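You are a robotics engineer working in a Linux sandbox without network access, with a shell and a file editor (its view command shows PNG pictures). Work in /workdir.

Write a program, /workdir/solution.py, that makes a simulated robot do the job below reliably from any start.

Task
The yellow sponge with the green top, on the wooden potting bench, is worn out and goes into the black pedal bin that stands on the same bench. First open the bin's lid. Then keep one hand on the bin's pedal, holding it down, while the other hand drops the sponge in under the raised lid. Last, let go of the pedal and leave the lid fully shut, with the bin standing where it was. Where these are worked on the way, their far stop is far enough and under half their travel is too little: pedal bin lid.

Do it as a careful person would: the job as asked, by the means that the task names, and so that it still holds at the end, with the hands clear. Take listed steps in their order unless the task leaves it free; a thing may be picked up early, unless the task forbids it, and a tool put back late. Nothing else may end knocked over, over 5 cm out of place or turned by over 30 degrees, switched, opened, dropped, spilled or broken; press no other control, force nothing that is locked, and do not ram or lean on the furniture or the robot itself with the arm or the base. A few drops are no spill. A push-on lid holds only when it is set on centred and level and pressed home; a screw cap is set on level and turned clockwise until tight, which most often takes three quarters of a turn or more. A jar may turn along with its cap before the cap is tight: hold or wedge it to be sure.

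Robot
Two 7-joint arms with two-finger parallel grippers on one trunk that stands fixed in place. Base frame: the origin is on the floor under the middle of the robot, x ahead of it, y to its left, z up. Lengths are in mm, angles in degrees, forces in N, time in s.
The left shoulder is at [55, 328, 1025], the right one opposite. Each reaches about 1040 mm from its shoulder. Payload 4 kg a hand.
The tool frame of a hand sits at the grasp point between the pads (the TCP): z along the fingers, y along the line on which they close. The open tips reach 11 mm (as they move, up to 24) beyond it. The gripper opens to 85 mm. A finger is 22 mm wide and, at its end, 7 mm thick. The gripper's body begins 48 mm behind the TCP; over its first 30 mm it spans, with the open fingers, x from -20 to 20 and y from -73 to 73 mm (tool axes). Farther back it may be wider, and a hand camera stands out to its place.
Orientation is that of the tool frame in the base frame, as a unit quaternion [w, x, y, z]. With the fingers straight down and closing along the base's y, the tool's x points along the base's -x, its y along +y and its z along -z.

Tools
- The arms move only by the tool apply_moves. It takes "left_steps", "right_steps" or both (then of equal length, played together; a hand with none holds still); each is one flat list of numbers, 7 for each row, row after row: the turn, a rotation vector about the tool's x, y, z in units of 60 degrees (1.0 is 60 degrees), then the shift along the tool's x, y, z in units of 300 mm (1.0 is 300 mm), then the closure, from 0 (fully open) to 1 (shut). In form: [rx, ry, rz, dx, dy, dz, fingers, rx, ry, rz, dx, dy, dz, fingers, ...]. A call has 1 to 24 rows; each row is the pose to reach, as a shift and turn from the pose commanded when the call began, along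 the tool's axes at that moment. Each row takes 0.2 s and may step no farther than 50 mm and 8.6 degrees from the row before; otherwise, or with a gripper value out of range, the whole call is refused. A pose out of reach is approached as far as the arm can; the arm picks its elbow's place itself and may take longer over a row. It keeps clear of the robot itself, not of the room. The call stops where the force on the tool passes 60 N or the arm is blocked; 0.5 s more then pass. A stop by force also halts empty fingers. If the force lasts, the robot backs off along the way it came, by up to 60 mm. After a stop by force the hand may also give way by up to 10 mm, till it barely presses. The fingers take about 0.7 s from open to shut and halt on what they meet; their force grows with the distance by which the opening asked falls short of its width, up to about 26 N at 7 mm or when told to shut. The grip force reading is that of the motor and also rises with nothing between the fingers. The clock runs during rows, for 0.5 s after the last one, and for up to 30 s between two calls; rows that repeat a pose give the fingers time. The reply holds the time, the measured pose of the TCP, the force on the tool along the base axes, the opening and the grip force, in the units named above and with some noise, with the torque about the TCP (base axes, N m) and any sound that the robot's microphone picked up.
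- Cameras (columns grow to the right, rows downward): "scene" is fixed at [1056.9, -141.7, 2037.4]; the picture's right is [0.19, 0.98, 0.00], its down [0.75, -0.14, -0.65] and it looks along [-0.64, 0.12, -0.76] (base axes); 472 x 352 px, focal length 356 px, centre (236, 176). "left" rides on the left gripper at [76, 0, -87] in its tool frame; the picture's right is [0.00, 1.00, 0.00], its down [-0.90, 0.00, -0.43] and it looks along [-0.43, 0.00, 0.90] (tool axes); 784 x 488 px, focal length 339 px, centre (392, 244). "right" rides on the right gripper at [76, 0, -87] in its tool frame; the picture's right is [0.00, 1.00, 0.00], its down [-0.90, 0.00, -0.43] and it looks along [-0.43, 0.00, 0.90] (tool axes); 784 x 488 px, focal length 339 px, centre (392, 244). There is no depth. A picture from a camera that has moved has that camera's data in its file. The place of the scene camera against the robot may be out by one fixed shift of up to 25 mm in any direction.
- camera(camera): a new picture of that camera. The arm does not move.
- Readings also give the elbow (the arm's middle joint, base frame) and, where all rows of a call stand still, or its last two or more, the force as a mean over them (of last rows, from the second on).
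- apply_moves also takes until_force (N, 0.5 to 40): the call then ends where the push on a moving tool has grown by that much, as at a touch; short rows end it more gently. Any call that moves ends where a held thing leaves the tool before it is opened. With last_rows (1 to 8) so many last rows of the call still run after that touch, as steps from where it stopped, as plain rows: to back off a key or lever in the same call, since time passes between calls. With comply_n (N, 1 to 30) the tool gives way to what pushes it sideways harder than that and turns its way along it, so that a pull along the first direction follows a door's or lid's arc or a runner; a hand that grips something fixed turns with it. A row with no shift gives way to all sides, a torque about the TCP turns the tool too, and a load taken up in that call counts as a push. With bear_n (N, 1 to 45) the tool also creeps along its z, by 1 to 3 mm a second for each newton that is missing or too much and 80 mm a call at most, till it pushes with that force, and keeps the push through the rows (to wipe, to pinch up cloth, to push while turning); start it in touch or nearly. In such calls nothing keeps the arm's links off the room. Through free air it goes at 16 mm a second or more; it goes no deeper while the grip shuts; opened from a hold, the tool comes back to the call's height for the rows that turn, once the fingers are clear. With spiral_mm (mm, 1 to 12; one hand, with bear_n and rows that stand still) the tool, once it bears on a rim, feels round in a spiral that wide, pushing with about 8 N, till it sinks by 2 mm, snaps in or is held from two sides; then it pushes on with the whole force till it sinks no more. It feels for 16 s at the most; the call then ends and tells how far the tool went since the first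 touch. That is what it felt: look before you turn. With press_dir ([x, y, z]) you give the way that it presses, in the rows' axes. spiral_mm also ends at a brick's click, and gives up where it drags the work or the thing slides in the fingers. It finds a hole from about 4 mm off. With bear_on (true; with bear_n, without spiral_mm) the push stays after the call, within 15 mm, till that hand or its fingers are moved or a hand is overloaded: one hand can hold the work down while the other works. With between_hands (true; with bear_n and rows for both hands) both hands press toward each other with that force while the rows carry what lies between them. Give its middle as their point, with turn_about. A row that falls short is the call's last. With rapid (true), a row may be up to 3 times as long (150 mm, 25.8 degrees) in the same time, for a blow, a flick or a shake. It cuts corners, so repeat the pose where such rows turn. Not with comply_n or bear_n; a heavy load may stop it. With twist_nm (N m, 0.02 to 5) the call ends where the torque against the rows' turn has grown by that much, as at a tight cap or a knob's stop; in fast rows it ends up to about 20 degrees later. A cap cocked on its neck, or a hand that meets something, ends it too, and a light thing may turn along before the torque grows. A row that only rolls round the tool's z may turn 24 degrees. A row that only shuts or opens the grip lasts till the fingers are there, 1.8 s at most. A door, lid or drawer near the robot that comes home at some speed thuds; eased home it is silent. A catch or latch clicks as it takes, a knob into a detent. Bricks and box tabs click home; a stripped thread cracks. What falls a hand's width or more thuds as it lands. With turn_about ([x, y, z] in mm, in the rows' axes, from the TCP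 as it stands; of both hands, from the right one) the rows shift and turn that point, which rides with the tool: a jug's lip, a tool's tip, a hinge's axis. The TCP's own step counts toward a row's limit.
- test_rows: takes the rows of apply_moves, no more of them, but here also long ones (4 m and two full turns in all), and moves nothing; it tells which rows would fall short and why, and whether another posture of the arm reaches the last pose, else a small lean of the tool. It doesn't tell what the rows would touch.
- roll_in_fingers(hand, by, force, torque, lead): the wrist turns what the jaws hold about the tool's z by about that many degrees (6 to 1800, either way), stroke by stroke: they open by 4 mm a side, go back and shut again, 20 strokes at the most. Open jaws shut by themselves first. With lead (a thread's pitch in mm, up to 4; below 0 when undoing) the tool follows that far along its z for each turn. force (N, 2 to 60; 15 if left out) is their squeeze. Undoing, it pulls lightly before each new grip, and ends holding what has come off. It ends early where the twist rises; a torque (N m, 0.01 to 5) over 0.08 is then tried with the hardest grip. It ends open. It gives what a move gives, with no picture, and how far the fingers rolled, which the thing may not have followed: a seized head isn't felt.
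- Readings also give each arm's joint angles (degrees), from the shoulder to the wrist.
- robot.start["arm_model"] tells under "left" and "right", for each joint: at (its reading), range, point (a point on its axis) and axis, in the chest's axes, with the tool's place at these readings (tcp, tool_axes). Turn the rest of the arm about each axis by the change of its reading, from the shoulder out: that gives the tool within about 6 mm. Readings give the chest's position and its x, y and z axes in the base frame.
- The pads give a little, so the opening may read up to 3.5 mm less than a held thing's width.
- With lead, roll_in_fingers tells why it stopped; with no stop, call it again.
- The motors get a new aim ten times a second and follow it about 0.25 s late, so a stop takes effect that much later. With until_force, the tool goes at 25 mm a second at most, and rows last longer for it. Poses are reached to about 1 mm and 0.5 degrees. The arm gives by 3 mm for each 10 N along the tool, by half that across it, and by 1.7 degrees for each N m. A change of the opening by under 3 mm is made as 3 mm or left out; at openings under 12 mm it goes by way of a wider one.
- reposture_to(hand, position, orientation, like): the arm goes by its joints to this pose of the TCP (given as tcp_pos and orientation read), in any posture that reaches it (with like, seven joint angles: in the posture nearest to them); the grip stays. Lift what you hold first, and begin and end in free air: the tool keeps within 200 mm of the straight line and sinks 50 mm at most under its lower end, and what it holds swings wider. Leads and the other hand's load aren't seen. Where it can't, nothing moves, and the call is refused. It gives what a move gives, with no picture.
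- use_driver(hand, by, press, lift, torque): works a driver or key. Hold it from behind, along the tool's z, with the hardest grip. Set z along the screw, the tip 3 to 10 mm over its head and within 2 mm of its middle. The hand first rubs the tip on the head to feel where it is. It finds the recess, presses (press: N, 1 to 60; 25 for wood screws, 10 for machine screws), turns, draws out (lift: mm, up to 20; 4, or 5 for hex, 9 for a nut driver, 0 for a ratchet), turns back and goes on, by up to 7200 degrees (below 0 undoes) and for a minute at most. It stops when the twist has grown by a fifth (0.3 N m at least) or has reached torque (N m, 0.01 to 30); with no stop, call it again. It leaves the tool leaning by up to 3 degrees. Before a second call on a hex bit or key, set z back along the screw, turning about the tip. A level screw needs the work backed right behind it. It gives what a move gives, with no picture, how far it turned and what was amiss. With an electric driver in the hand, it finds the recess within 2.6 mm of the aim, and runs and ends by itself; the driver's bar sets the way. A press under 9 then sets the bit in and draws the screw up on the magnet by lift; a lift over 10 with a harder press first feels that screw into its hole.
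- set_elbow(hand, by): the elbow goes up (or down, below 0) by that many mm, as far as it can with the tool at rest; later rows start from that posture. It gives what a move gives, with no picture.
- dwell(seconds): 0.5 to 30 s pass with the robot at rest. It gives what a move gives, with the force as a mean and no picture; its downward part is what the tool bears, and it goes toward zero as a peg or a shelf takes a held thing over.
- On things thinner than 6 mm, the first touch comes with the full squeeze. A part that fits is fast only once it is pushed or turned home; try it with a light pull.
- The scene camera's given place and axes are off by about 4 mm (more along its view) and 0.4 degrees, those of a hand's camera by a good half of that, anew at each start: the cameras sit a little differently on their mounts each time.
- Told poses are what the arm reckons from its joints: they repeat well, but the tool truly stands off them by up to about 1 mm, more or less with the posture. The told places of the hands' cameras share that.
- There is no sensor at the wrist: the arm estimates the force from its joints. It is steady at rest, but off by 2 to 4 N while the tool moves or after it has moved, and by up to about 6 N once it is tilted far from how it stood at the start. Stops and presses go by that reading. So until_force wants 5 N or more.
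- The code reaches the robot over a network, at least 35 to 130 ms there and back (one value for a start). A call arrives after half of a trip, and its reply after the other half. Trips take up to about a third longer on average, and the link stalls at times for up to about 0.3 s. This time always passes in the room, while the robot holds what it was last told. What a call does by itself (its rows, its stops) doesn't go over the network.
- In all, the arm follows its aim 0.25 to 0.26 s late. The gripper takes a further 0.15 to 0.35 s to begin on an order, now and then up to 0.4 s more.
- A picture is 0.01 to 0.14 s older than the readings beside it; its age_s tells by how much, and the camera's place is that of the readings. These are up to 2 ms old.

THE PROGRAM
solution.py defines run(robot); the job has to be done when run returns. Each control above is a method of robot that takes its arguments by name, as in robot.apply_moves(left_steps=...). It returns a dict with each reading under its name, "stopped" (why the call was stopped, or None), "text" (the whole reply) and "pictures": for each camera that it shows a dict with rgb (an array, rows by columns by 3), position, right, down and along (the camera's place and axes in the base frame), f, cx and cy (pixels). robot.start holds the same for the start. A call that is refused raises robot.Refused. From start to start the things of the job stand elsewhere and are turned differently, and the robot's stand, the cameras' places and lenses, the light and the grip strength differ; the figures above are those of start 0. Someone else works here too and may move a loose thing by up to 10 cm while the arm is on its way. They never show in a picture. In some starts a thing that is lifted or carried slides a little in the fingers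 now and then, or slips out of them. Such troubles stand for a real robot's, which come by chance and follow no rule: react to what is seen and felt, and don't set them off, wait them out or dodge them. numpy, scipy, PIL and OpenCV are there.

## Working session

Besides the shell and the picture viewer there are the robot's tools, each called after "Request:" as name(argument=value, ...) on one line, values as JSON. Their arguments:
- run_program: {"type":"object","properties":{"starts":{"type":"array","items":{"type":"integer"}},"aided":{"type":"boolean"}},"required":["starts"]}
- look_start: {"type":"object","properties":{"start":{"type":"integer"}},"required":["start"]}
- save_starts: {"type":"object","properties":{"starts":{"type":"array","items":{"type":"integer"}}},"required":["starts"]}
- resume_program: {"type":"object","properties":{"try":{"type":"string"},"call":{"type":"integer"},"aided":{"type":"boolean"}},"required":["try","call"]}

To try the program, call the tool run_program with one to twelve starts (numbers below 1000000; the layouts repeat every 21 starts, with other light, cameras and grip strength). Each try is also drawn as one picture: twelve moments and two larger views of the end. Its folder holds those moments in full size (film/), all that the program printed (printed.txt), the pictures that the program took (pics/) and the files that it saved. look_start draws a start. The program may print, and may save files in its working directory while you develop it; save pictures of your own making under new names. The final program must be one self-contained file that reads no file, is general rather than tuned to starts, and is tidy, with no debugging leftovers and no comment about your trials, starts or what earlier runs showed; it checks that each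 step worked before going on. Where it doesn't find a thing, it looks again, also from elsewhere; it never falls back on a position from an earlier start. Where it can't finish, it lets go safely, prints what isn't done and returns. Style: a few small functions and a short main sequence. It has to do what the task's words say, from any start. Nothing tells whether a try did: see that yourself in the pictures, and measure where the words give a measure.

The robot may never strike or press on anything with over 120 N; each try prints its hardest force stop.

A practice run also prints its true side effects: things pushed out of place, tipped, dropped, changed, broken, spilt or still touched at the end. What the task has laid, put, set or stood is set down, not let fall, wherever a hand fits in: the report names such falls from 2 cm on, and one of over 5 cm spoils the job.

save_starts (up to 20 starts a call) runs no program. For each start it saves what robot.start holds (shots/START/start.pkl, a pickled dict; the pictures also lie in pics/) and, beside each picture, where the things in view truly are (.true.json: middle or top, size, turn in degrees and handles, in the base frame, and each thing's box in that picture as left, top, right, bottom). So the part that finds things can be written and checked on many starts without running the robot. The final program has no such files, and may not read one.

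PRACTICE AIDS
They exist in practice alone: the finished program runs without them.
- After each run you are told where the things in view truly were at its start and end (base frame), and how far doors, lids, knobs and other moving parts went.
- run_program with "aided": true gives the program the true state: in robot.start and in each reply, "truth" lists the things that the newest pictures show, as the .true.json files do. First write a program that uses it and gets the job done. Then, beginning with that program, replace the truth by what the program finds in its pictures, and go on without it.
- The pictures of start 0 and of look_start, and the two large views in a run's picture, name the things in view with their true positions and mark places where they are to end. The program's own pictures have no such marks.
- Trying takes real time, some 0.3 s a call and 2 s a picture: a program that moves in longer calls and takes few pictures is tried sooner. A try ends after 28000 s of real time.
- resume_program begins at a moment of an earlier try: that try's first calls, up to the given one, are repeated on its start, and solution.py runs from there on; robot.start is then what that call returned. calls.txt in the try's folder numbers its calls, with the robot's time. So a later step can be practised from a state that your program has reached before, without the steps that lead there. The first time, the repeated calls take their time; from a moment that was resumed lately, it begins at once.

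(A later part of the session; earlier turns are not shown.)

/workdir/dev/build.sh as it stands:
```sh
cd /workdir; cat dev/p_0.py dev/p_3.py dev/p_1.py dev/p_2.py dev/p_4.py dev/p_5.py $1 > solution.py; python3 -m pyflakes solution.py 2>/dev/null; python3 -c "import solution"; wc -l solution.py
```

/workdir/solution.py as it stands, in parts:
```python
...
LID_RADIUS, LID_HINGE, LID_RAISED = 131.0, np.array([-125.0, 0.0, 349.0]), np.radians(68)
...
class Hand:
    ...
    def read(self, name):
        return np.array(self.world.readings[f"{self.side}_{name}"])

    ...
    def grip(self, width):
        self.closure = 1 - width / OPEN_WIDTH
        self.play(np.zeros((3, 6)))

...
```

View /workdir/pics/o.png

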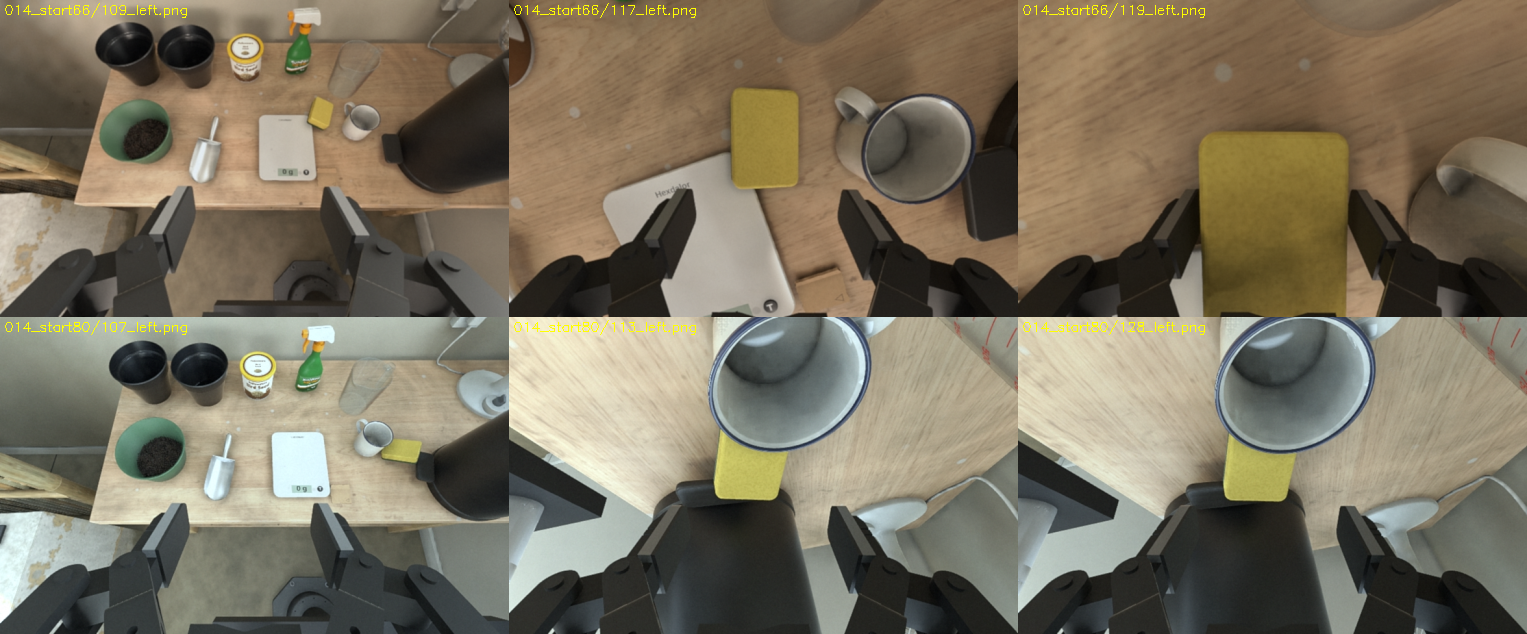

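```bash
cd /workdir && sh dev/build.sh && wc -l solution.py && sed -n 1,420p solution.py
```

```text
793 solution.py
793 solution.py
"""Throw the worn sponge into the pedal bin: one hand holds the pedal, the other drops the sponge.

Lengths are in mm and in the base frame; angles are in radians unless a name says otherwise.
"""
from collections import namedtuple
from contextlib import suppress
from itertools import product, repeat

import cv2
import numpy as np
from scipy.optimize import minimize
from scipy.spatial.distance import cdist
from scipy.spatial.transform import Rotation

Pose = namedtuple("Pose", "pos rot")
Sponge = namedtuple("Sponge", "foot lie")
UP = np.array([0.0, 0.0, 1.0])
RNG = np.random.default_rng(0)
ATTEMPTS = 4

# Sizes of the things. The bin's own axes: x towards its pedal, z up from the middle of its foot.
BENCH_TOP = 880.0
BIN_RADIUS, BIN_RIM = 127.0, 345.0
LID_RADIUS, LID_HINGE, LID_RAISED = 131.0, np.array([-125.0, 0.0, 349.0]), np.radians(68)
PEDAL_SPOT, PEDAL_TRAVEL = np.array([152.0, 0.0, 44.0]), 29.0
SPONGE_SIZE = np.array([90.0, 60.0, 32.0])

# The hand as balls (x, y, z, radius) in the tool's axes; the fingers are added by their opening.
HAND_BALLS = [(0, 52, -62, 22), (0, -52, -62, 22), (0, 42, -88, 22), (0, -42, -88, 22),
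              (0, 0, -90, 40), (0, 0, -135, 44), (0, 0, -185, 44), (0, 0, -245, 46),
              (80, 0, -98, 23), (-33, 0, -102, 28), (56, 28, -160, 25), (56, -28, -160, 25)]
LOAD_BALLS = [(x, y, 8, 23) for x in (-30, 30) for y in (-12, 12)]
OPEN_WIDTH, REACH = 85.0, 950.0
STRAIGHT_UP = np.zeros(7)

# Where a hand looks from: ahead, to its own side, and turned towards the middle.
LOOKOUTS = [(370, 335, 0.0), (400, 190, 0.0), (410, 370, 0.5)]


class Trouble(Exception):
    """A step did not work out."""


# ---------------------------------------------------------------- geometry

def unit(v):
    return np.asarray(v, float) / np.linalg.norm(v, axis=-1, keepdims=True)


def turn(axis, angle):
    return Rotation.from_rotvec(unit(axis) * angle).as_matrix()


def bearing(v):
    return np.arctan2(v[1], v[0])


def directions(count):
    return [turn(UP, angle)[:, 0] for angle in np.arange(count) * 2 * np.pi / count]


def upright(x, y, heading):
    """The pose of a thing that stands level on the bench."""
    return Pose(np.array([x, y, BENCH_TOP]), turn(UP, heading))


def to_base(pose, points):
    return np.asarray(points, float) @ pose.rot.T + pose.pos


def to_local(pose, points):
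    return (points - pose.pos) @ pose.rot


def lid_pose(bin_, angle):
    """The middle of the lid's underside, with the lid opened by that angle."""
    rot = bin_.rot @ turn([0, -1, 0], angle)
    return Pose(to_base(bin_, LID_HINGE) - rot[:, 0] * LID_HINGE[0], rot)


def leaning(towards, tilt, roll):
    """Tool axes: fingers down, rolled about the vertical, then the wrist leant towards a side."""
    return turn(np.cross(UP, towards), tilt) @ turn(UP, roll) @ np.diag([1.0, -1.0, -1.0])


def backed_off(pose, distance):
    return Pose(pose.pos - distance * pose.rot[:, 2], pose.rot)


def raised(pose, height):
    return Pose(pose.pos + height * UP, pose.rot)


def tip_reach(width):
    """How far the fingertips reach beyond the TCP at that opening."""
    return 23 - 12 * (width / OPEN_WIDTH) ** 2


def box(*spans):
    return np.array(list(product(*spans)), float)


def rings(*radii_and_heights):
    return np.vstack([r * np.array(directions(32)) + z * UP for r, z in radii_and_heights])


# ---------------------------------------------------------------- seeing

# The outlines of the things, as the corners of convex parts.
BODY = rings((123, 0), (123, 12), (118, 120), (118, 240), (118, 350))
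LID = rings((123, 0), (123, 4), (100, 16), (60, 26))
TAB = box((110, 142), (-33, 33), (2, 9))
PEDAL = box((110, 175), (-44, 44), (34, 44))
FOAM, PAD = box((-44, 44), (-29, 29), (-16, 9)), box((-44, 44), (-29, 29), (9, 16))
AROUND_SPONGE = rings((75, 0))
BETWEEN_PADS, AROUND_PADS = box((-15, 15), (-12, 12), [0]), box((-45, 45), (-45, 45), [10])
# The sponge may lie green side up, green side down, on its side or on its end.
LIES = [turn([1, 0, 0], roll * np.pi) @ turn(UP, spin * np.pi)
        for roll, spin in ((0, 0), (1, 0), (0.5, 0), (0.5, 0.5))]
GREEN, YELLOW, PALE_GREEN = 1, 2, 3


class View:
    """A picture, with how dark each pixel is (-1 to 1) and which of the sponge's colours it has."""

    def __init__(self, picture, fingers=()):
        axes = [picture[name] for name in ("right", "down", "along")]
        self.pose = Pose(np.array(picture["position"]), np.array(axes).T)
        self.f, self.centre = picture["f"], np.array([picture["cx"], picture["cy"]]) - 0.5
        rgb = cv2.GaussianBlur(np.float32(picture["rgb"]), (0, 0), 0.8)
        hue, saturation, value = cv2.split(cv2.cvtColor(rgb, cv2.COLOR_RGB2HSV))
        self.shape = value.shape
        clear = self.paint(fingers) == 0

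        level = np.log(value + 8)
        overall = np.percentile(level[clear], 80) - 0.62 - level
        nearby = cv2.GaussianBlur(level, (0, 0), 6) - level
        wood = (hue > 10) & (hue < 50) & (saturation > 0.25) & (overall < 0)
        wood_hue = np.median(np.append(hue[wood], 30))
        wood_saturation = np.median(np.append(saturation[wood], 0.4))
        greenish = (hue > 80) & (hue < 170) & (value > 12)
        yellowish = (hue > wood_hue + 7) & (hue <= 80) & (value > 50)
        self.colour = np.select([greenish & (saturation > 0.26), greenish & (saturation > 0.14),
                                 yellowish & (saturation > wood_saturation + 0.04)],
                                [GREEN, PALE_GREEN, YELLOW]).astype(np.uint8)
        self.dark = (np.tanh(overall / 0.2) + np.tanh(nearby / 0.15)) / 2
        self.dark[~clear | (self.colour == GREEN)] = 0

    def paint(self, parts, labels=repeat(1)):
        """The picture that convex parts would make; later ones lie in front."""
        canvas = np.zeros(self.shape, np.uint8)
        for corners, label in zip(parts, labels):
            p = to_local(self.pose, corners)
            p = p[p[:, 2] > 20]
            if len(p) > 2:
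                pixels = np.int32(16 * (self.centre + self.f * p[:, :2] / p[:, 2:]))
                cv2.fillConvexPoly(canvas, cv2.convexHull(pixels), label, shift=4)
        return canvas

    def sponge_places(self):
        """The places on the bench of patches that have about the sponge's colours and size."""
        _, _, stats, middles = cv2.connectedComponentsWithStats(np.uint8(self.colour > 0))
        for area, middle in zip(stats[1:, cv2.CC_STAT_AREA], middles[1:]):
            ray = self.pose.rot @ np.r_[(middle - self.centre) / self.f, 1]
            depth = (BENCH_TOP + 25 - self.pose.pos[2]) / min(ray[2], -0.01)
            place = (self.pose.pos + depth * ray)[:2]
            if 1500 < area * (depth / self.f) ** 2 < 16000 and np.linalg.norm(place) < REACH:
                yield place


def finger_parts(tool, width):
    """What the two fingers hide from the hand's camera."""
    finger = np.vstack([box((-13, 13), (width / 2 - 3, width / 2 + 12), [tip_reach(width) + 2]),
                        box((-22, 22), [width / 2 + 30], [-30]), box((-22, 22), (0, 80), [-75])])
    return [to_base(tool, finger * [1, side, 1]) for side in (1, -1)]


def climb(score, guesses, steps):
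    """The parameters that score best, sought from the best of the guesses."""
    simplex = max(guesses, key=score) + np.vstack([np.zeros(len(steps)), np.diag(steps)])
    return minimize(lambda p: -score(p), simplex[0], method="Nelder-Mead",
                    options={"initial_simplex": simplex, "maxfev": 120}).x


def bin_parts(bin_, lid_angle=0.0):
    lid = lid_pose(bin_, lid_angle)
    return [to_base(bin_, BODY), to_base(bin_, PEDAL), to_base(lid, LID), to_base(lid, TAB)]


def darkness(views, parts):
    return sum(float(view.dark[view.paint(parts) > 0].sum()) for view in views)


def outline_contrast(views, parts):
    """How much darker it is just inside the outline of the parts than just outside (-2 to 2)."""
    inside, outside, brush = [], [], np.ones((15, 15), np.uint8)
    for view in views:
        shape, seen = view.paint(parts), view.dark != 0
        inside.extend(view.dark[(shape > cv2.erode(shape, brush)) & seen])
        outside.extend(view.dark[(shape < cv2.dilate(shape, brush)) & seen])
    return (np.sum(inside) - np.sum(outside)) * 2 / (len(inside) + len(outside) + 200)


def find_bin(views, near=None):
    """The pose of the shut bin, or None where it or the side of its pedal is not plain to see."""
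    def score(p):
        return darkness(views, bin_parts(upright(*p)))

    if near is None:
        guesses = box(range(400, 1051, 50), range(-650, 651, 50), [np.pi])
    else:
        shifts = range(-120, 121, 30)
        guesses = box(shifts, shifts, [0]) + [*near.pos[:2], bearing(near.rot[:, 0])]
    turns = box([0], [0], np.radians(range(0, 360, 8)))
    best = climb(score, climb(score, guesses, [15, 15, 0.1]) + turns, [4, 4, 0.08])
    lead = score(best) - max(map(score, best + turns[5:-4]))
    if lead > 300 and outline_contrast(views, bin_parts(upright(*best))) > 0.5:
        return upright(*best)
    return None


def lid_angle(views, bin_):
    return max(np.radians(range(0, 95, 3)), key=lambda a: darkness(views, bin_parts(bin_, a)))


def size_of(sponge):
    """The sponge's length, width and height, the way it lies."""
    return np.abs(sponge.lie) @ SPONGE_SIZE


def likeness(view, sponge):
    """How well the colours at and around a place agree with the sponge being there (0 to 1)."""
    pose = Pose(to_base(sponge.foot, size_of(sponge) * UP / 2), sponge.foot.rot @ sponge.lie)
    parts, labels = [to_base(pose, FOAM), to_base(pose, PAD)], [YELLOW, GREEN]
    if to_local(pose, view.pose.pos)[2] < PAD[:, 2].min():
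        parts, labels = parts[::-1], labels[::-1]
    model = view.paint(parts, labels)
    if model[[0, -1]].any() or model[:, [0, -1]].any():
        return 0.0
    around = (view.paint([pose.pos + AROUND_SPONGE]) | model) > 0
    model, seen = model[around], view.colour[around]
    agreed = np.sum((model > 0) & (seen > 0)) + np.sum((model > 0) & (seen == model))
    return agreed / (2 * np.sum((model > 0) | (seen > 0)) + 1)


def find_sponge(views, near=None):
    """The sponge, or None. A fair likeness counts only in two views or near where it just was."""
    found = []
    for view in views:
        for (x, y), lie in product(view.sponge_places(), LIES):
            best = climb(lambda p: likeness(view, Sponge(upright(*p), lie)),
                         box([x], [y], np.radians(range(0, 360, 20))), [5, 5, 0.15])
            sponge = Sponge(upright(*best), lie)
            first, second = sorted([0] + [likeness(v, sponge) for v in views], reverse=True)[:2]
            expected = near is not None and np.linalg.norm(sponge.foot.pos - near.foot.pos) < 150
            if first > 0.8 or (first > 0.55 and (second > 0.45 or expected)):
                found.append((first, sponge))
    return max(found, key=lambda pair: pair[0])[1] if found else None


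# ---------------------------------------------------------------- planning

class Arm:
    """One arm: its kinematics, for many postures at once, and its shape as balls."""

    def __init__(self, start, side):
        model = start["arm_model"][side]
        chest = Pose(np.array(start["chest position"]), np.array(start["chest axes"]).T)
        self.zero = np.radians(model["at"])
        self.low, self.high = (np.radians(model["range"]) + [0.12, -0.12]).T
        self.points = to_base(chest, model["point"])
        self.axes = unit(np.array(model["axis"]) @ chest.rot.T)
        tool_rot = Rotation.from_matrix(chest.rot @ np.array(model["tool_axes"]).T).as_matrix()
        self.tool = Pose(to_base(chest, model["tcp"]), tool_rot)

    def forward(self, q):
        """Tool poses, joint places and joint axes for rows of joint angles."""
        rot, shift = np.tile(np.eye(3), (len(q), 1, 1)), np.zeros((len(q), 3))
        points, axes = [], []
        for point, axis, angle in zip(self.points, self.axes, (q - self.zero).T):
            points.append(rot @ point + shift)
            axes.append(rot @ axis)
            rot = rot @ Rotation.from_rotvec(np.outer(angle, axis)).as_matrix()
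            shift = points[-1] - rot @ point
        tool = Pose(rot @ self.tool.pos + shift, rot @ self.tool.rot)
        return tool, np.stack(points, 1), np.stack(axes, 1)

    def solve(self, goal, q):
        """Joint angles near q that reach the goal poses, and which of them do."""
        for _ in range(30):
            tool, points, axes = self.forward(q)
            spin = Rotation.from_matrix(goal.rot @ tool.rot.swapaxes(1, 2)).as_rotvec()
            error = np.hstack([(goal.pos - tool.pos) / 300, spin])
            effects = np.concatenate([np.cross(axes, tool.pos[:, None] - points) / 300, axes], 2)
            damped = effects.swapaxes(1, 2) @ effects + 1e-3 * np.eye(6)
            step = (effects @ np.linalg.solve(damped, error[..., None]))[..., 0]
            step /= np.maximum(1, np.abs(step).max(1, keepdims=True) / 0.4)
            q = np.clip(q + step, self.low, self.high)
        return q, np.abs(error).max(1) < 3e-3

    def balls(self, q, width, laden=False):
        """Middles (postures x balls x 3) and radii of balls that hold the arm, fingertips first."""
        tool, points, _ = self.forward(q)
        fingers = [(0, side * (width / 2 + out), z, radius)
                   for out, z, radius in ((2, tip_reach(width) - 11, 11), (8, -22, 14))
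                   for side in (1, -1)]
        hand = np.array(fingers + HAND_BALLS + (LOAD_BALLS if laden else []))
        middles = [tool.pos[:, None] + hand[:, :3] @ tool.rot.swapaxes(1, 2)]
        for a, b, count in ((1, 3, 7), (3, 5, 5)):
            share = np.linspace(0, 1, count + 1)[1:, None]
            middles.append(points[:, a, None] * (1 - share) + points[:, b, None] * share)
        return np.hstack(middles), np.r_[hand[:, 3], [55] * 6, 66, [50] * 4, 58]


def gap_to_box(points, pose, corners):
    p = to_local(pose, points)
    return np.linalg.norm(p - np.clip(p, corners.min(0), corners.max(0)), axis=-1)


def gap_to_bin(points, bin_, lid_angles):
    """Distances of points from the bin's wall, its lid and the lid's tab."""
    p = to_local(bin_, points)
    off_wall = np.hypot(p[..., 0], p[..., 1]) - (BIN_RADIUS - 6)
    gaps = [np.hypot(off_wall, np.maximum(p[..., 2] - BIN_RIM + 6, 0)) - 8]
    for lid in (lid_pose(bin_, angle) for angle in lid_angles):
        p = to_local(lid, points)
        off_disc = np.maximum(np.hypot(p[..., 0], p[..., 1]) - (LID_RADIUS - 16), 0)
        gaps.append(np.hypot(off_disc, np.maximum(np.abs(p[..., 2] - 15) - 6, 0)) - 18)
        gaps.append(gap_to_box(points, lid, TAB) - 6)
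    return np.min(gaps, 0)


def gaps_to_room(points, bin_):
    """Distances of points from the bench, the robot's mast and the bounds of the work space.

    The work space ends a little beyond the bin; until that is found, it ends at the hands.
    """
    x, y, z = np.moveaxis(points, -1, 0)
    mast = np.hypot(np.hypot(x + 30, y), np.maximum(z - 1500, 0)) - 35
    head = np.linalg.norm(points - [-30, 0, 1545], axis=-1) - 120
    right, back = -480, np.maximum(400 - x, z - BENCH_TOP - 470)
    if bin_ is not None:
        right = min(right, to_base(bin_, PEDAL_SPOT)[1] - 270)
        back = np.linalg.norm(bin_.pos[:2]) + 130 - points[..., :2] @ unit(bin_.pos[:2])
    return [z - BENCH_TOP, np.minimum(mast, head), y - right, 680 - y, x + 200, back]


def clearance(arm, width, laden, other, bin_, lid_angles):
    """A function that gives, for postures of the arm, each ball's gap to each obstacle."""
    def gaps(q):
        middles, radii = arm.balls(q, width, laden)
        found = gaps_to_room(middles, bin_)
        found.append((np.linalg.norm(middles[:, :, None] - other[0], axis=-1) - other[1]).min(-1))
        if bin_ is not None:
            found.append(gap_to_bin(middles, bin_, lid_angles))
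            if width > 5:  # only shut fingers are meant to touch the pedal
                found.append(gap_to_box(middles, bin_, PEDAL))
        found = np.stack(found, -1) - radii[:, None]
        found[:, :2, 0] = np.inf  # the fingertips are meant to come near the bench
        return found.reshape(len(q), -1)
    return gaps


def best_option(arm, now, gaps, options):
    """Of options (cost, poses passed one after the other), the one with most room to spare.

    Gives its poses and a posture for each of them.
    """
    options = list(options)
    options *= max(4, 1200 // len(options))
    middle, spread = np.radians([[0, 20, 0, 90, 0, 40, 0], [60, 20, 70, 30, 110, 60, 170]])
    q = middle + spread * RNG.uniform(-1, 1, (len(options), 7))
    q[:len(options) // 4] = now
    cost = np.array([option[0] for option in options], float)
    postures = []
    for poses in zip(*(option[1] for option in options)):
        before = q if postures else now
        q, reached = arm.solve(Pose(*map(np.array, zip(*poses))), q)
        gap, to_limit = gaps(q), np.minimum(q - arm.low, arm.high - q)
        cost += np.exp((25 - np.maximum(gap, 0)) / 15).sum(1) + np.exp(1 - to_limit / 0.12).sum(1)
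        cost += (0.6 if postures else 0.1) * ((q - before) ** 2).sum(1)
        cost[~reached | (gap.min(1) < 2)] = np.inf
        postures.append(q)
    best = np.argmin(cost)
    if cost[best] == np.inf:
        raise Trouble("there is no room for the arm")
    return options[best][1], [q[best] for q in postures]


def plan_route(arm, start, goal, gaps):
    """Postures that lead from start to goal, in straight joint moves that keep clear."""
    allowed = np.minimum(25, gaps(np.array([start, goal])).min(0) - 3)

    def is_free(a, b):
        count = int(np.abs(b - a).max() / 0.03) + 2
        return all((gaps(np.linspace(a, b, n)) > allowed).all() for n in (6, count))

    def length(route):
        return np.linalg.norm(np.diff(route, axis=0), axis=1).sum()

    if is_free(start, goal):
        return [start, goal]
    firsts, lasts = [], []
    for spread in (0.15, 0.3, 0.45, 0.6, 0.8, 0.4, 0.6, 1.0):
        share = RNG.uniform(0, 1, (500, 1)) + RNG.normal(0, spread, (500, 7))
        vias = start + np.clip(share, 0, 1) * (goal - start) + RNG.normal(0, spread, (500, 7))
        vias = np.clip(vias, arm.low, arm.high)
        vias = vias[(gaps(vias) > allowed).all(1)]
        firsts += [via for via in vias if is_free(start, via)]
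        lasts += [via for via in vias if is_free(via, goal)]
        pairs = np.argsort(cdist(np.reshape(firsts, (-1, 7)), np.reshape(lasts, (-1, 7))), axis=None)
        routes = [[start, firsts[n // len(lasts)], lasts[n % len(lasts)], goal] for n in pairs[:200]]
        for route in sorted(routes, key=length):
            if is_free(*route[1:3]):
                return route
    raise Trouble("there is no clear way for the arm")


# ---------------------------------------------------------------- moving
```

```bash
cd /workdir && sed -n 420,820p solution.py
```

```text
class World:
    """What is known at present: readings, the hands' roles, the bin, its lid's angle, the sponge."""

    def __init__(self, robot):
        self.robot, self.readings = robot, dict(robot.start)
        self.hands = {side: Hand(self, side) for side in ("right", "left")}
        self.carrier, self.presser = self.hands["left"], self.hands["right"]
        self.bin, self.lid, self.sponge = None, 0.0, None

    def look(self, camera, fingers=()):
        picture = self.robot.camera(camera=camera)["pictures"][camera]
        return View(picture, fingers)


class Hand:
    """One hand with its arm. way_out is the pose to come back to while it is down among things."""

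    def __init__(self, world, side):
        self.world, self.side, self.arm = world, side, Arm(world.robot.start, side)
        self.closure, self.way_out = 0.0, None

    def read(self, name):
        return np.array(self.world.readings[f"{self.side}_{name}"])

    @property
    def other(self):
        return self.world.hands["left" if self.side == "right" else "right"]

    @property
    def pose(self):
        rot = Rotation.from_quat(np.roll(self.read("orientation"), -1)).as_matrix()
        return Pose(self.read("tcp_pos"), rot)

    @property
    def posture(self):
        return np.radians(self.read("joint angles"))

    @property
    def laden(self):
        return self.read("gripper_force") > 1.5 and self.read("width") > 10

    def lookout(self, ahead, aside, inwards):
        """A posture high over the bench's edge, with the camera on top and looking down."""
        sign = 1 if self.side == "left" else -1
        goal = Pose(np.array([ahead, sign * aside, BENCH_TOP + 540]),
                    turn(UP, -sign * inwards) @ leaning([-1, 0, 0], np.pi / 4, 0))
        return self.arm.solve(goal, np.radians([[0, -10, 0, 65, 0, 85, 0]]))[0][0]

    def clearance(self, width=None, laden=None, other_at=None, lid_angles=None):
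        """The gaps function for this arm, as things stand or else as given."""
        other = self.other
        postures = np.array(other_at or [other.posture])
        middles, radii = other.arm.balls(postures, other.read("width"), other.laden)
        return clearance(self.arm, self.read("width") if width is None else width,
                         self.laden if laden is None else laden,
                         (np.vstack(middles), np.tile(radii, len(postures))),
                         self.world.bin, lid_angles or [self.world.lid])

    def choose(self, options, **conditions):
        return best_option(self.arm, self.posture, self.clearance(**conditions), options)

    def command(self, control, **arguments):
        """Works a control and tells why it stopped early, if it did."""
        reply = getattr(self.world.robot, control)(**arguments)
        self.world.readings.update(reply)
        return reply["stopped"]

    def play(self, rows, **limits):
        steps = [float(x) for row in rows for x in (*row, self.closure)]
        return self.command("apply_moves", **{f"{self.side}_steps": steps}, **limits)

    def glide(self, goal, step=25, **limits):
        """Moves the tool straight to a pose nearby."""
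        now = self.pose
        shift = to_local(now, goal.pos)
        spin = Rotation.from_matrix(now.rot.T @ goal.rot).as_rotvec(degrees=True)
        count = min(24, int(max(np.linalg.norm(shift) / step, np.linalg.norm(spin) / 5)) + 1)
        shares = np.linspace(0, 1, count + 1)[1:, None]
        return self.play(shares * np.r_[spin / 60, shift / 300], **limits)

    def reach_in(self, goal):
        """Goes on to a pose among things, giving up at a touch short of it."""
        self.way_out = self.pose
        self.glide(goal, until_force=12)
        if np.linalg.norm(self.pose.pos - goal.pos) > 6:
            raise Trouble(f"something is in the way of the {self.side} hand")

    def back_out(self):
        for _ in range(3):
            if self.way_out is not None and not self.glide(self.way_out):
                self.way_out = None

    def grip(self, width):
        self.closure = 1 - width / OPEN_WIDTH
        self.play(np.zeros((3, 6)))

    def travel(self, goal):
        """Goes to a posture along a route that keeps clear."""
        route = plan_route(self.arm, self.posture, goal, self.clearance())
        for a, b in zip(route, route[1:]):
            for q in np.linspace(a, b, int(np.ceil(np.abs(b - a).max() / 0.7)) + 1)[1:]:
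                tool = self.arm.forward(q[None])[0]
                orientation = np.roll(Rotation.from_matrix(tool.rot[0]).as_quat(), 1)
                stopped = self.command(
                    "reposture_to", hand=self.side, position=tool.pos[0].tolist(),
                    orientation=orientation.tolist(), like=np.degrees(q).tolist())
                if stopped:
                    raise Trouble(f"the {self.side} arm stopped: {stopped}")

    def look(self):
        return self.world.look(self.side, finger_parts(self.pose, self.read("width")))

    def sees_sponge(self, zone):
        """How much of a zone at the fingers has the sponge's colours."""
        view = self.look()
        return np.mean(view.colour[view.paint([to_base(self.pose, zone)]) > 0] > 0)


# ---------------------------------------------------------------- the poses to choose from

def grasp_options(sponge):
    """Across the sponge's width, from above, with the fingertips just clear of the bench."""
    length, width, height = size_of(sponge)
    for pitch, sideways, roll, along in product(np.radians([0, 15, -15, 30, -30, 45, -45]),
                                                np.radians([0, 8, -8, 16, -16]), (0, np.pi),
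                                                (0, 1, -1, 2, -2)):
        rot = sponge.foot.rot @ turn([1, 0, 0], sideways) @ leaning([1, 0, 0], pitch, roll)
        lowest = 3 + np.abs(rot[2]) @ [11, width / 2 + 3, 21]
        grasp = Pose(to_base(sponge.foot, [along * length / 7.5, 0, max(lowest, height - 20)]), rot)
        yield 12 * pitch ** 2 + 150 * sideways ** 2 + along ** 2, [backed_off(grasp, 130), grasp]


def press_options(bin_):
    """Shut fingertips on the pedal, the wrist leaning away from the bin."""
    for towards, tilt, roll in product(directions(16), np.radians([25, 35, 45]), range(8)):
        if towards[0] > 0.1:
            rot = bin_.rot @ leaning(towards, tilt, roll * np.pi / 4)
            touch = backed_off(Pose(to_base(bin_, PEDAL_SPOT) + 5 * UP, rot), tip_reach(0))
            yield 6 * tilt ** 2, [backed_off(touch, 110), raised(touch, -PEDAL_TRAVEL)]


def wait_options(bin_, sponge, shoulder):
    """Beside the bin's rim and over the bench, near where the sponge lay."""
    spot = sponge.foot.pos + 40 * unit(bin_.pos * [1, 1, 0])
    for towards, away, height, tilt in product(directions(24), (220, 260, 300, 350), (30, 90),
                                               (0.4, 0.9)):
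        pos = bin_.pos + away * towards + (BIN_RIM + height) * UP
        back = unit((shoulder - pos) * [1, 1, 0])
        cost = (np.linalg.norm((pos - spot)[:2]) / 40) ** 2
        yield cost, [Pose(pos, leaning(back, tilt, bearing(-back)))]


def drop_options(bin_):
    """In the bin's mouth, with neither finger under the sponge. A flatter hand stays higher."""
    slants = [(20, 10, 0), (35, 10, 5), (50, 15, 15), (62, 25, 30), (75, 35, 50)]
    for towards, (tilt_degrees, off, height), roll, forward in product(
            directions(16), slants, np.radians([0, 30, -30, 60, -60]), (0, 25)):
        tilt, place = np.radians(tilt_degrees), off * towards + [forward, 0, 0]
        rot = bin_.rot @ leaning(towards, tilt, bearing(-towards) + roll)
        if np.linalg.norm(place) < 46 and abs(rot[2, 1]) < 0.55:
            drop = Pose(to_base(bin_, place + (BIN_RIM + height) * UP), rot)
            yield 4 * tilt ** 2 + forward / 25, [raised(backed_off(drop, 60), 60), drop]


# ---------------------------------------------------------------- the steps

def look_around(world, lookout):
    for hand in world.hands.values():
        hand.travel(hand.lookout(*lookout))
    return [hand.look() for hand in world.hands.values()]


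def survey(world):
    """Finds the bin and the sponge, looking again from elsewhere while one is missing."""
    views = []
    for lookout in LOOKOUTS:
        views += look_around(world, lookout)
        bin_, sponge = find_bin(views), find_sponge(views)
        world.bin = bin_ or world.bin
        if bin_ and sponge:
            world.sponge = sponge
            return
    raise Trouble(f"the {'sponge' if bin_ else 'bin with its pedal'} is not to be seen")


def choose_press(world, hand):
    """A way to press the pedal that leaves the other arm room to reach the bin's mouth."""
    _, dropping = hand.other.choose(drop_options(world.bin), width=OPEN_WIDTH, laden=True,
                                    other_at=[STRAIGHT_UP], lid_angles=[LID_RAISED])
    return hand.choose(press_options(world.bin), width=0, other_at=dropping)


def share_out(world):
    """Gives one hand the sponge and the other the pedal, each on its own side if that works."""
    hands = [world.hands["left"], world.hands["right"]]
    if bearing(world.sponge.foot.pos) < bearing(world.bin.pos):
        hands.reverse()
    for carrier, presser in (hands, hands[::-1]):
        with suppress(Trouble):
            carrier.choose(grasp_options(world.sponge), width=opening_for(world.sponge))
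            choose_press(world, presser)
            world.carrier, world.presser = carrier, presser
            return
    raise Trouble("the hands cannot reach the sponge, the pedal and the bin's mouth")


def opening_for(sponge):
    return size_of(sponge)[1] + 18


def squeeze_for(sponge):
    return size_of(sponge)[1] * 0.73


def moved_by(before, after, reach):
    """How far a level thing has moved, counting its turn at that reach from its middle."""
    turned = np.linalg.norm(np.cross(before.rot[:, 0], after.rot[:, 0]))
    return np.linalg.norm(after.pos - before.pos) + reach * turned


def aim_at_sponge(world, hand):
    """Brings the open hand over the sponge, following it if it is moved. Gives the grasp."""
    for _ in range(5):
        before = world.sponge
        hand.grip(opening_for(before))
        (_, grasp), postures = hand.choose(grasp_options(before))
        hand.travel(postures[0])
        world.sponge = find_sponge([hand.look()], before)
        if world.sponge is None:
            break
        if world.sponge.lie is before.lie and moved_by(before.foot, world.sponge.foot, 40) < 6:
            return Pose(grasp.pos + world.sponge.foot.pos - before.foot.pos, grasp.rot)
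    raise Trouble("the sponge is not where it was")


def pick_up(world, hand):
    """Takes the sponge in a light grip and lifts it."""
    hand.reach_in(aim_at_sponge(world, hand))
    if hand.sees_sponge(BETWEEN_PADS) < 0.7:
        raise Trouble("the sponge is not between the fingers")
    hand.grip(squeeze_for(world.sponge))
    hand.back_out()
    if not hand.laden:
        raise Trouble("the sponge did not come up with the hand")


def aim_at_pedal(world, hand):
    """Brings the shut hand over the pedal, with the other one clear of it and of the lid.

    Gives the pose in which the pedal is at its stop.
    """
    carrier = hand.other
    hand.grip(0)
    for _ in range(3):
        before = world.bin
        (_, bottom), postures = choose_press(world, hand)
        _, (aside,) = carrier.choose(wait_options(before, world.sponge, carrier.arm.points[1]),
                                     other_at=postures, lid_angles=np.linspace(0, LID_RAISED, 5).tolist())
        carrier.travel(aside)
        hand.travel(postures[0])
        seen = find_bin([hand.look()], before)
        if seen is None:
            break
        world.bin = seen
        shift = to_base(seen, PEDAL_SPOT) - to_base(before, PEDAL_SPOT)
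        if np.linalg.norm(shift) < 12:
            return Pose(bottom.pos + shift, bottom.rot)
    raise Trouble("the pedal is not where it was")


def press_pedal(world, hand):
    """Presses the pedal slowly to its stop and stays there."""
    bottom = aim_at_pedal(world, hand)
    hand.reach_in(raised(bottom, PEDAL_TRAVEL + 6))
    unloaded = hand.read("contact_force")[2]
    world.lid = LID_RAISED
    hand.glide(bottom, step=3)
    for _ in range(6):
        height = hand.pose.pos[2]
        hand.glide(raised(hand.pose, -3))
        push = hand.read("contact_force")[2] - unloaded
        if height - hand.pose.pos[2] < 1 or push > 45:
            break
    if push < 3 or abs(hand.pose.pos[2] - bottom.pos[2]) > 8:
        raise Trouble("the pedal did not go down to its stop")


def drop_in(world, hand):
    """Brings the sponge under the raised lid and lets it go in the bin's mouth."""
    if not hand.laden:
        raise Trouble("the sponge has slipped out of the fingers")
    (_, drop), postures = hand.choose(drop_options(world.bin), width=OPEN_WIDTH)
    hand.travel(postures[0])
    if lid_angle([hand.look(), world.look("scene")], world.bin) < 0.7 * LID_RAISED:
        raise Trouble("the lid is not raised")
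    hand.reach_in(drop)
    hand.grip(OPEN_WIDTH)
    if hand.sees_sponge(AROUND_PADS) > 0.3:
        hand.grip(squeeze_for(world.sponge))
        raise Trouble("the sponge clings to the fingers")


def put_back(world, hand):
    """Sets a sponge that is still in the hand down where it lay."""
    (_, grasp), postures = hand.choose(grasp_options(world.sponge), laden=False,
                                       width=opening_for(world.sponge))
    hand.travel(postures[0])
    hand.way_out = hand.pose
    hand.glide(grasp, until_force=8)
    hand.grip(opening_for(world.sponge))
    hand.back_out()


def throw_away(world):
    survey(world)
    share_out(world)
    pick_up(world, world.carrier)
    press_pedal(world, world.presser)
    drop_in(world, world.carrier)


def withdraw(world):
    """Takes the one hand out from under the lid, eases the pedal up and takes the other away."""
    carrier, presser = world.carrier, world.presser
    carrier.back_out()
    if world.lid:
        carrier.travel(carrier.lookout(*LOOKOUTS[0]))
        presser.glide(raised(presser.pose, 24), step=2.5)
        presser.glide(raised(presser.pose, 20), step=1)
        world.lid = 0.0
    presser.back_out()
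    presser.travel(presser.lookout(*LOOKOUTS[0]))
    if carrier.laden:
        put_back(world, carrier)


def check_sponge_gone(world):
    if find_sponge(look_around(world, LOOKOUTS[0])):
        raise Trouble("the sponge is still on the bench")


def check_bin(world):
    views = look_around(world, LOOKOUTS[0])
    seen = find_bin(views, world.bin) or world.bin
    if lid_angle(views, seen) > np.radians(7):
        raise Trouble("the lid is not fully shut")
    if outline_contrast(views, bin_parts(seen)) < 0.4 or moved_by(world.bin, seen, 100) > 40:
        raise Trouble("the bin does not stand where it was")


def worked(step, world):
    try:
        step(world)
    except (Trouble, world.robot.Refused) as trouble:
        print(f"Trouble: {trouble}.")
        return False
    return True


def run(robot):
    world = World(robot)
    for _ in range(ATTEMPTS):
        thrown = worked(throw_away, world)
        if not any(worked(withdraw, world) for _ in range(3)):
            print("Not done: the hands are not clear and the lid may be open.")
            return
        if thrown and worked(check_sponge_gone, world):
            if worked(check_bin, world):
                print("Done: the sponge is in the bin and the lid is shut.")
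            else:
                print("Not done: the sponge is in the bin, but the bin is not as it should be.")
            return
    print("Not done: the sponge is not known to be in the bin.")
```

```bash
cd /workdir && awk 'length > 100 {print FILENAME": "FNR": "length}' dev/p_0.py dev/p_1.py dev/p_2.py dev/p_3.py dev/p_4.py dev/p_5.py; python3 -m pyflakes solution.py 2>&1 | head
```

```text
dev/p_1.py: 153: 101
dev/p_1.py: 154: 101
dev/p_2.py: 6: 101
dev/p_5.py: 96: 106
python3.13: No module named pyflakes
```

```bash
cd /workdir && python3 - <<'EOF'
import re
def sub(path, old, new):
    s = open(path).read()
    assert s.count(old) == 1, (path, old, s.count(old))
    open(path, "w").write(s.replace(old, new))

sub("dev/p_1.py",
'''        pairs = np.argsort(cdist(np.reshape(firsts, (-1, 7)), np.reshape(lasts, (-1, 7))), axis=None)
        routes = [[start, firsts[n // len(lasts)], lasts[n % len(lasts)], goal] for n in pairs[:200]]
''',
'''        apart = cdist(np.reshape(firsts, (-1, 7)), np.reshape(lasts, (-1, 7)))
        pairs = np.argsort(apart, axis=None)[:200]
        routes = [[start, firsts[n // len(lasts)], lasts[n % len(lasts)], goal] for n in pairs]
''')
sub("dev/p_2.py",
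'''"""What is known at present: readings, the hands' roles, the bin, its lid's angle, the sponge."""''',
'''"""What is known now: readings, the hands' roles, the bin, its lid's angle, the sponge."""''')
sub("dev/p_5.py",
'''    carrier = hand.other
    hand.grip(0)
''',
'''    carrier, lid_swing = hand.other, np.linspace(0, LID_RAISED, 5).tolist()
    hand.grip(0)
''')
sub("dev/p_5.py",
'''other_at=postures, lid_angles=np.linspace(0, LID_RAISED, 5).tolist())''',
'''other_at=postures, lid_angles=lid_swing)''')
EOF
sh dev/build.sh && awk 'length > 100 {print FILENAME": "FNR": "length}' solution.py; python3 -c "import ast,sys; ast.parse(open('/workdir/solution.py').read()); print('ok')"; cp solution.py dev/old/solution_015.py; sed -n 1,60p dev/mock.py
```

```text
794 solution.py
ok
import sys,pickle,json,time,traceback,collections
import numpy as np
sys.path.insert(0,'/workdir'); import solution as S
from solution import *
def truth(i):
    T={}
    for c in ['scene','left','right']:
        for t in json.load(open(f'shots/{i}/pics/000_{c}.true.json'))['things']: T.setdefault(t['name'],t)
    b=T['pedal bin']; s=T['sponge']; c=np.array(s['corners'])[:,:2]; e=max([c[1]-c[0],c[2]-c[1]],key=np.linalg.norm)
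    return np.array([*b['centre'][:2],np.radians(b['yaw']-90)]),np.array([*s['centre'][:2],np.arctan2(e[1],e[0])]),T
class Mock:
    class Refused(Exception): pass
    def __init__(s,i,b,sp,lie=0):
        s.start=pickle.load(open(f'shots/{i}/start.pkl','rb')); s.b,s.sp,s.lie=b,sp,lie
        s.A={k:Arm(s.start,k) for k in('left','right')}; s.q={k:np.radians(s.start[k+'_joint angles']) for k in s.A}; s.w={k:85. for k in s.A}; s.n=0; s.gone=False; s.log=[]; s.path=[]; s.last=dict(s.q); s.balls=[]
    def reply(s):
        r={'stopped':None}; s.n+=1
        for k,A in s.A.items():
            t=A.forward(s.q[k][None])[0]; bottom=to_base(upright(*s.b),PEDAL_SPOT)
            tip=t.pos[0]+23*t.rot[0][:,2]
            r.update({k+'_tcp_pos':t.pos[0],k+'_orientation':np.roll(Rotation.from_matrix(t.rot[0]).as_quat(),1),k+'_joint angles':np.degrees(s.q[k]),k+'_width':s.w[k],k+'_gripper_force':7. if 15<s.w[k]<46 else 0.,k+'_contact_force':[0,0,12. if s.w[k]<1 and tip[2]<915 else 0]})
            if 15<s.w[k]<46: s.path.append(t.pos[0])
            if np.abs(s.last[k]-s.q[k]).max()>1e-3: s.balls.append((k,s.w[k],*A.balls(np.linspace(s.last[k],s.q[k],8),s.w[k]))); s.last[k]=s.q[k]
        return r
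    def reposture_to(s,hand,position,orientation,like): s.q[hand]=np.radians(like); return s.reply()
    def apply_moves(s,**k):
        h='left' if 'left_steps' in k else 'right'; row=np.array(k[h+'_steps'][-7:]); A=s.A[h]; t=A.forward(s.q[h][None])[0]
        g=Pose(t.pos+t.rot[0]@row[3:6]*300,t.rot@Rotation.from_rotvec(row[:3]*60,degrees=True).as_matrix())
        if s.w[h]<1: g.pos[0,2]=max(g.pos[0,2],900-23*g.rot[0][2,2])
        s.q[h]=A.solve(g,s.q[h][None])[0][0]; w=85*(1-row[6])
        if w==85 and s.w[h]<46 and g.pos[0,2]>1200: s.gone=True
        s.w[h]=w; return s.reply()
def trial(i,b,sp,seed,lie=0):
    m=Mock(i,b,sp,lie); S.RNG=np.random.default_rng(seed); rng=np.random.default_rng(seed); eb=rng.normal(0,[2,2,.015]); es=rng.normal(0,[2.5,2.5,.01])
    S.World.look=lambda *a:None; S.find_bin=lambda v,near=None:upright(*(b+eb+rng.normal(0,[1,1,.005]))); S.find_sponge=lambda v,near=None:None if m.gone else Sponge(upright(*(sp+es+rng.normal(0,[1,1,.005]))),S.LIES[lie])
    S.lid_angle=lambda v,b:LID_RAISED if min(m.w.values())<1 and not m.gone else 0; S.outline_contrast=lambda *a:1
    S.Hand.sees_sponge=lambda h,z:1 if z is S.BETWEEN_PADS else 0
    S.print=lambda t:m.log.append(t[:34]+(''.join('@'+f.name for f in traceback.extract_tb(sys.exc_info()[2])[2:3]) if sys.exc_info()[2] else ''))
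    t0=time.time(); S.run(m); return m,time.time()-t0
def clutter(m,T):
    sc=T['kitchen scale']; F=upright(*sc['centre'][:2],np.radians(sc['yaw']+90)); out={}
    def cyl(P,c,r,h): return np.hypot(np.maximum(np.hypot(P[...,0]-c[0],P[...,1]-c[1])-r,0),np.maximum(P[...,2]-h,0))
    for k,w,M,r in m.balls:
        P=to_local(F,M)
        for n,g in (('mug',cyl(P,(80,-220),44,80)),('jug',cyl(P,(225,-240),60,150)),('scale',gap_to_box(M,F,box((-110,110),(-80,80),(0,19)))),('fan',np.linalg.norm(P-[185,-690,265],axis=-1)-140)):
            out[k[0]+n]=min(out.get(k[0]+n,999),int((g-r).min()))
    return {k:v for k,v in out.items() if v<40}
if __name__=='__main__':
    for i in map(int,sys.argv[2:]):
        b,sp,T=truth(i); out=[]
        for seed in range(int(sys.argv[1])):
            m,dt=trial(i,b,sp,seed); out.append(f'{m.n}{clutter(m,T) if "kitchen scale" in T else 0}'+(str(m.log) if len(m.log)>1 or 'Done' not in m.log[0] else ''))
        print(i,*out,flush=True)
```

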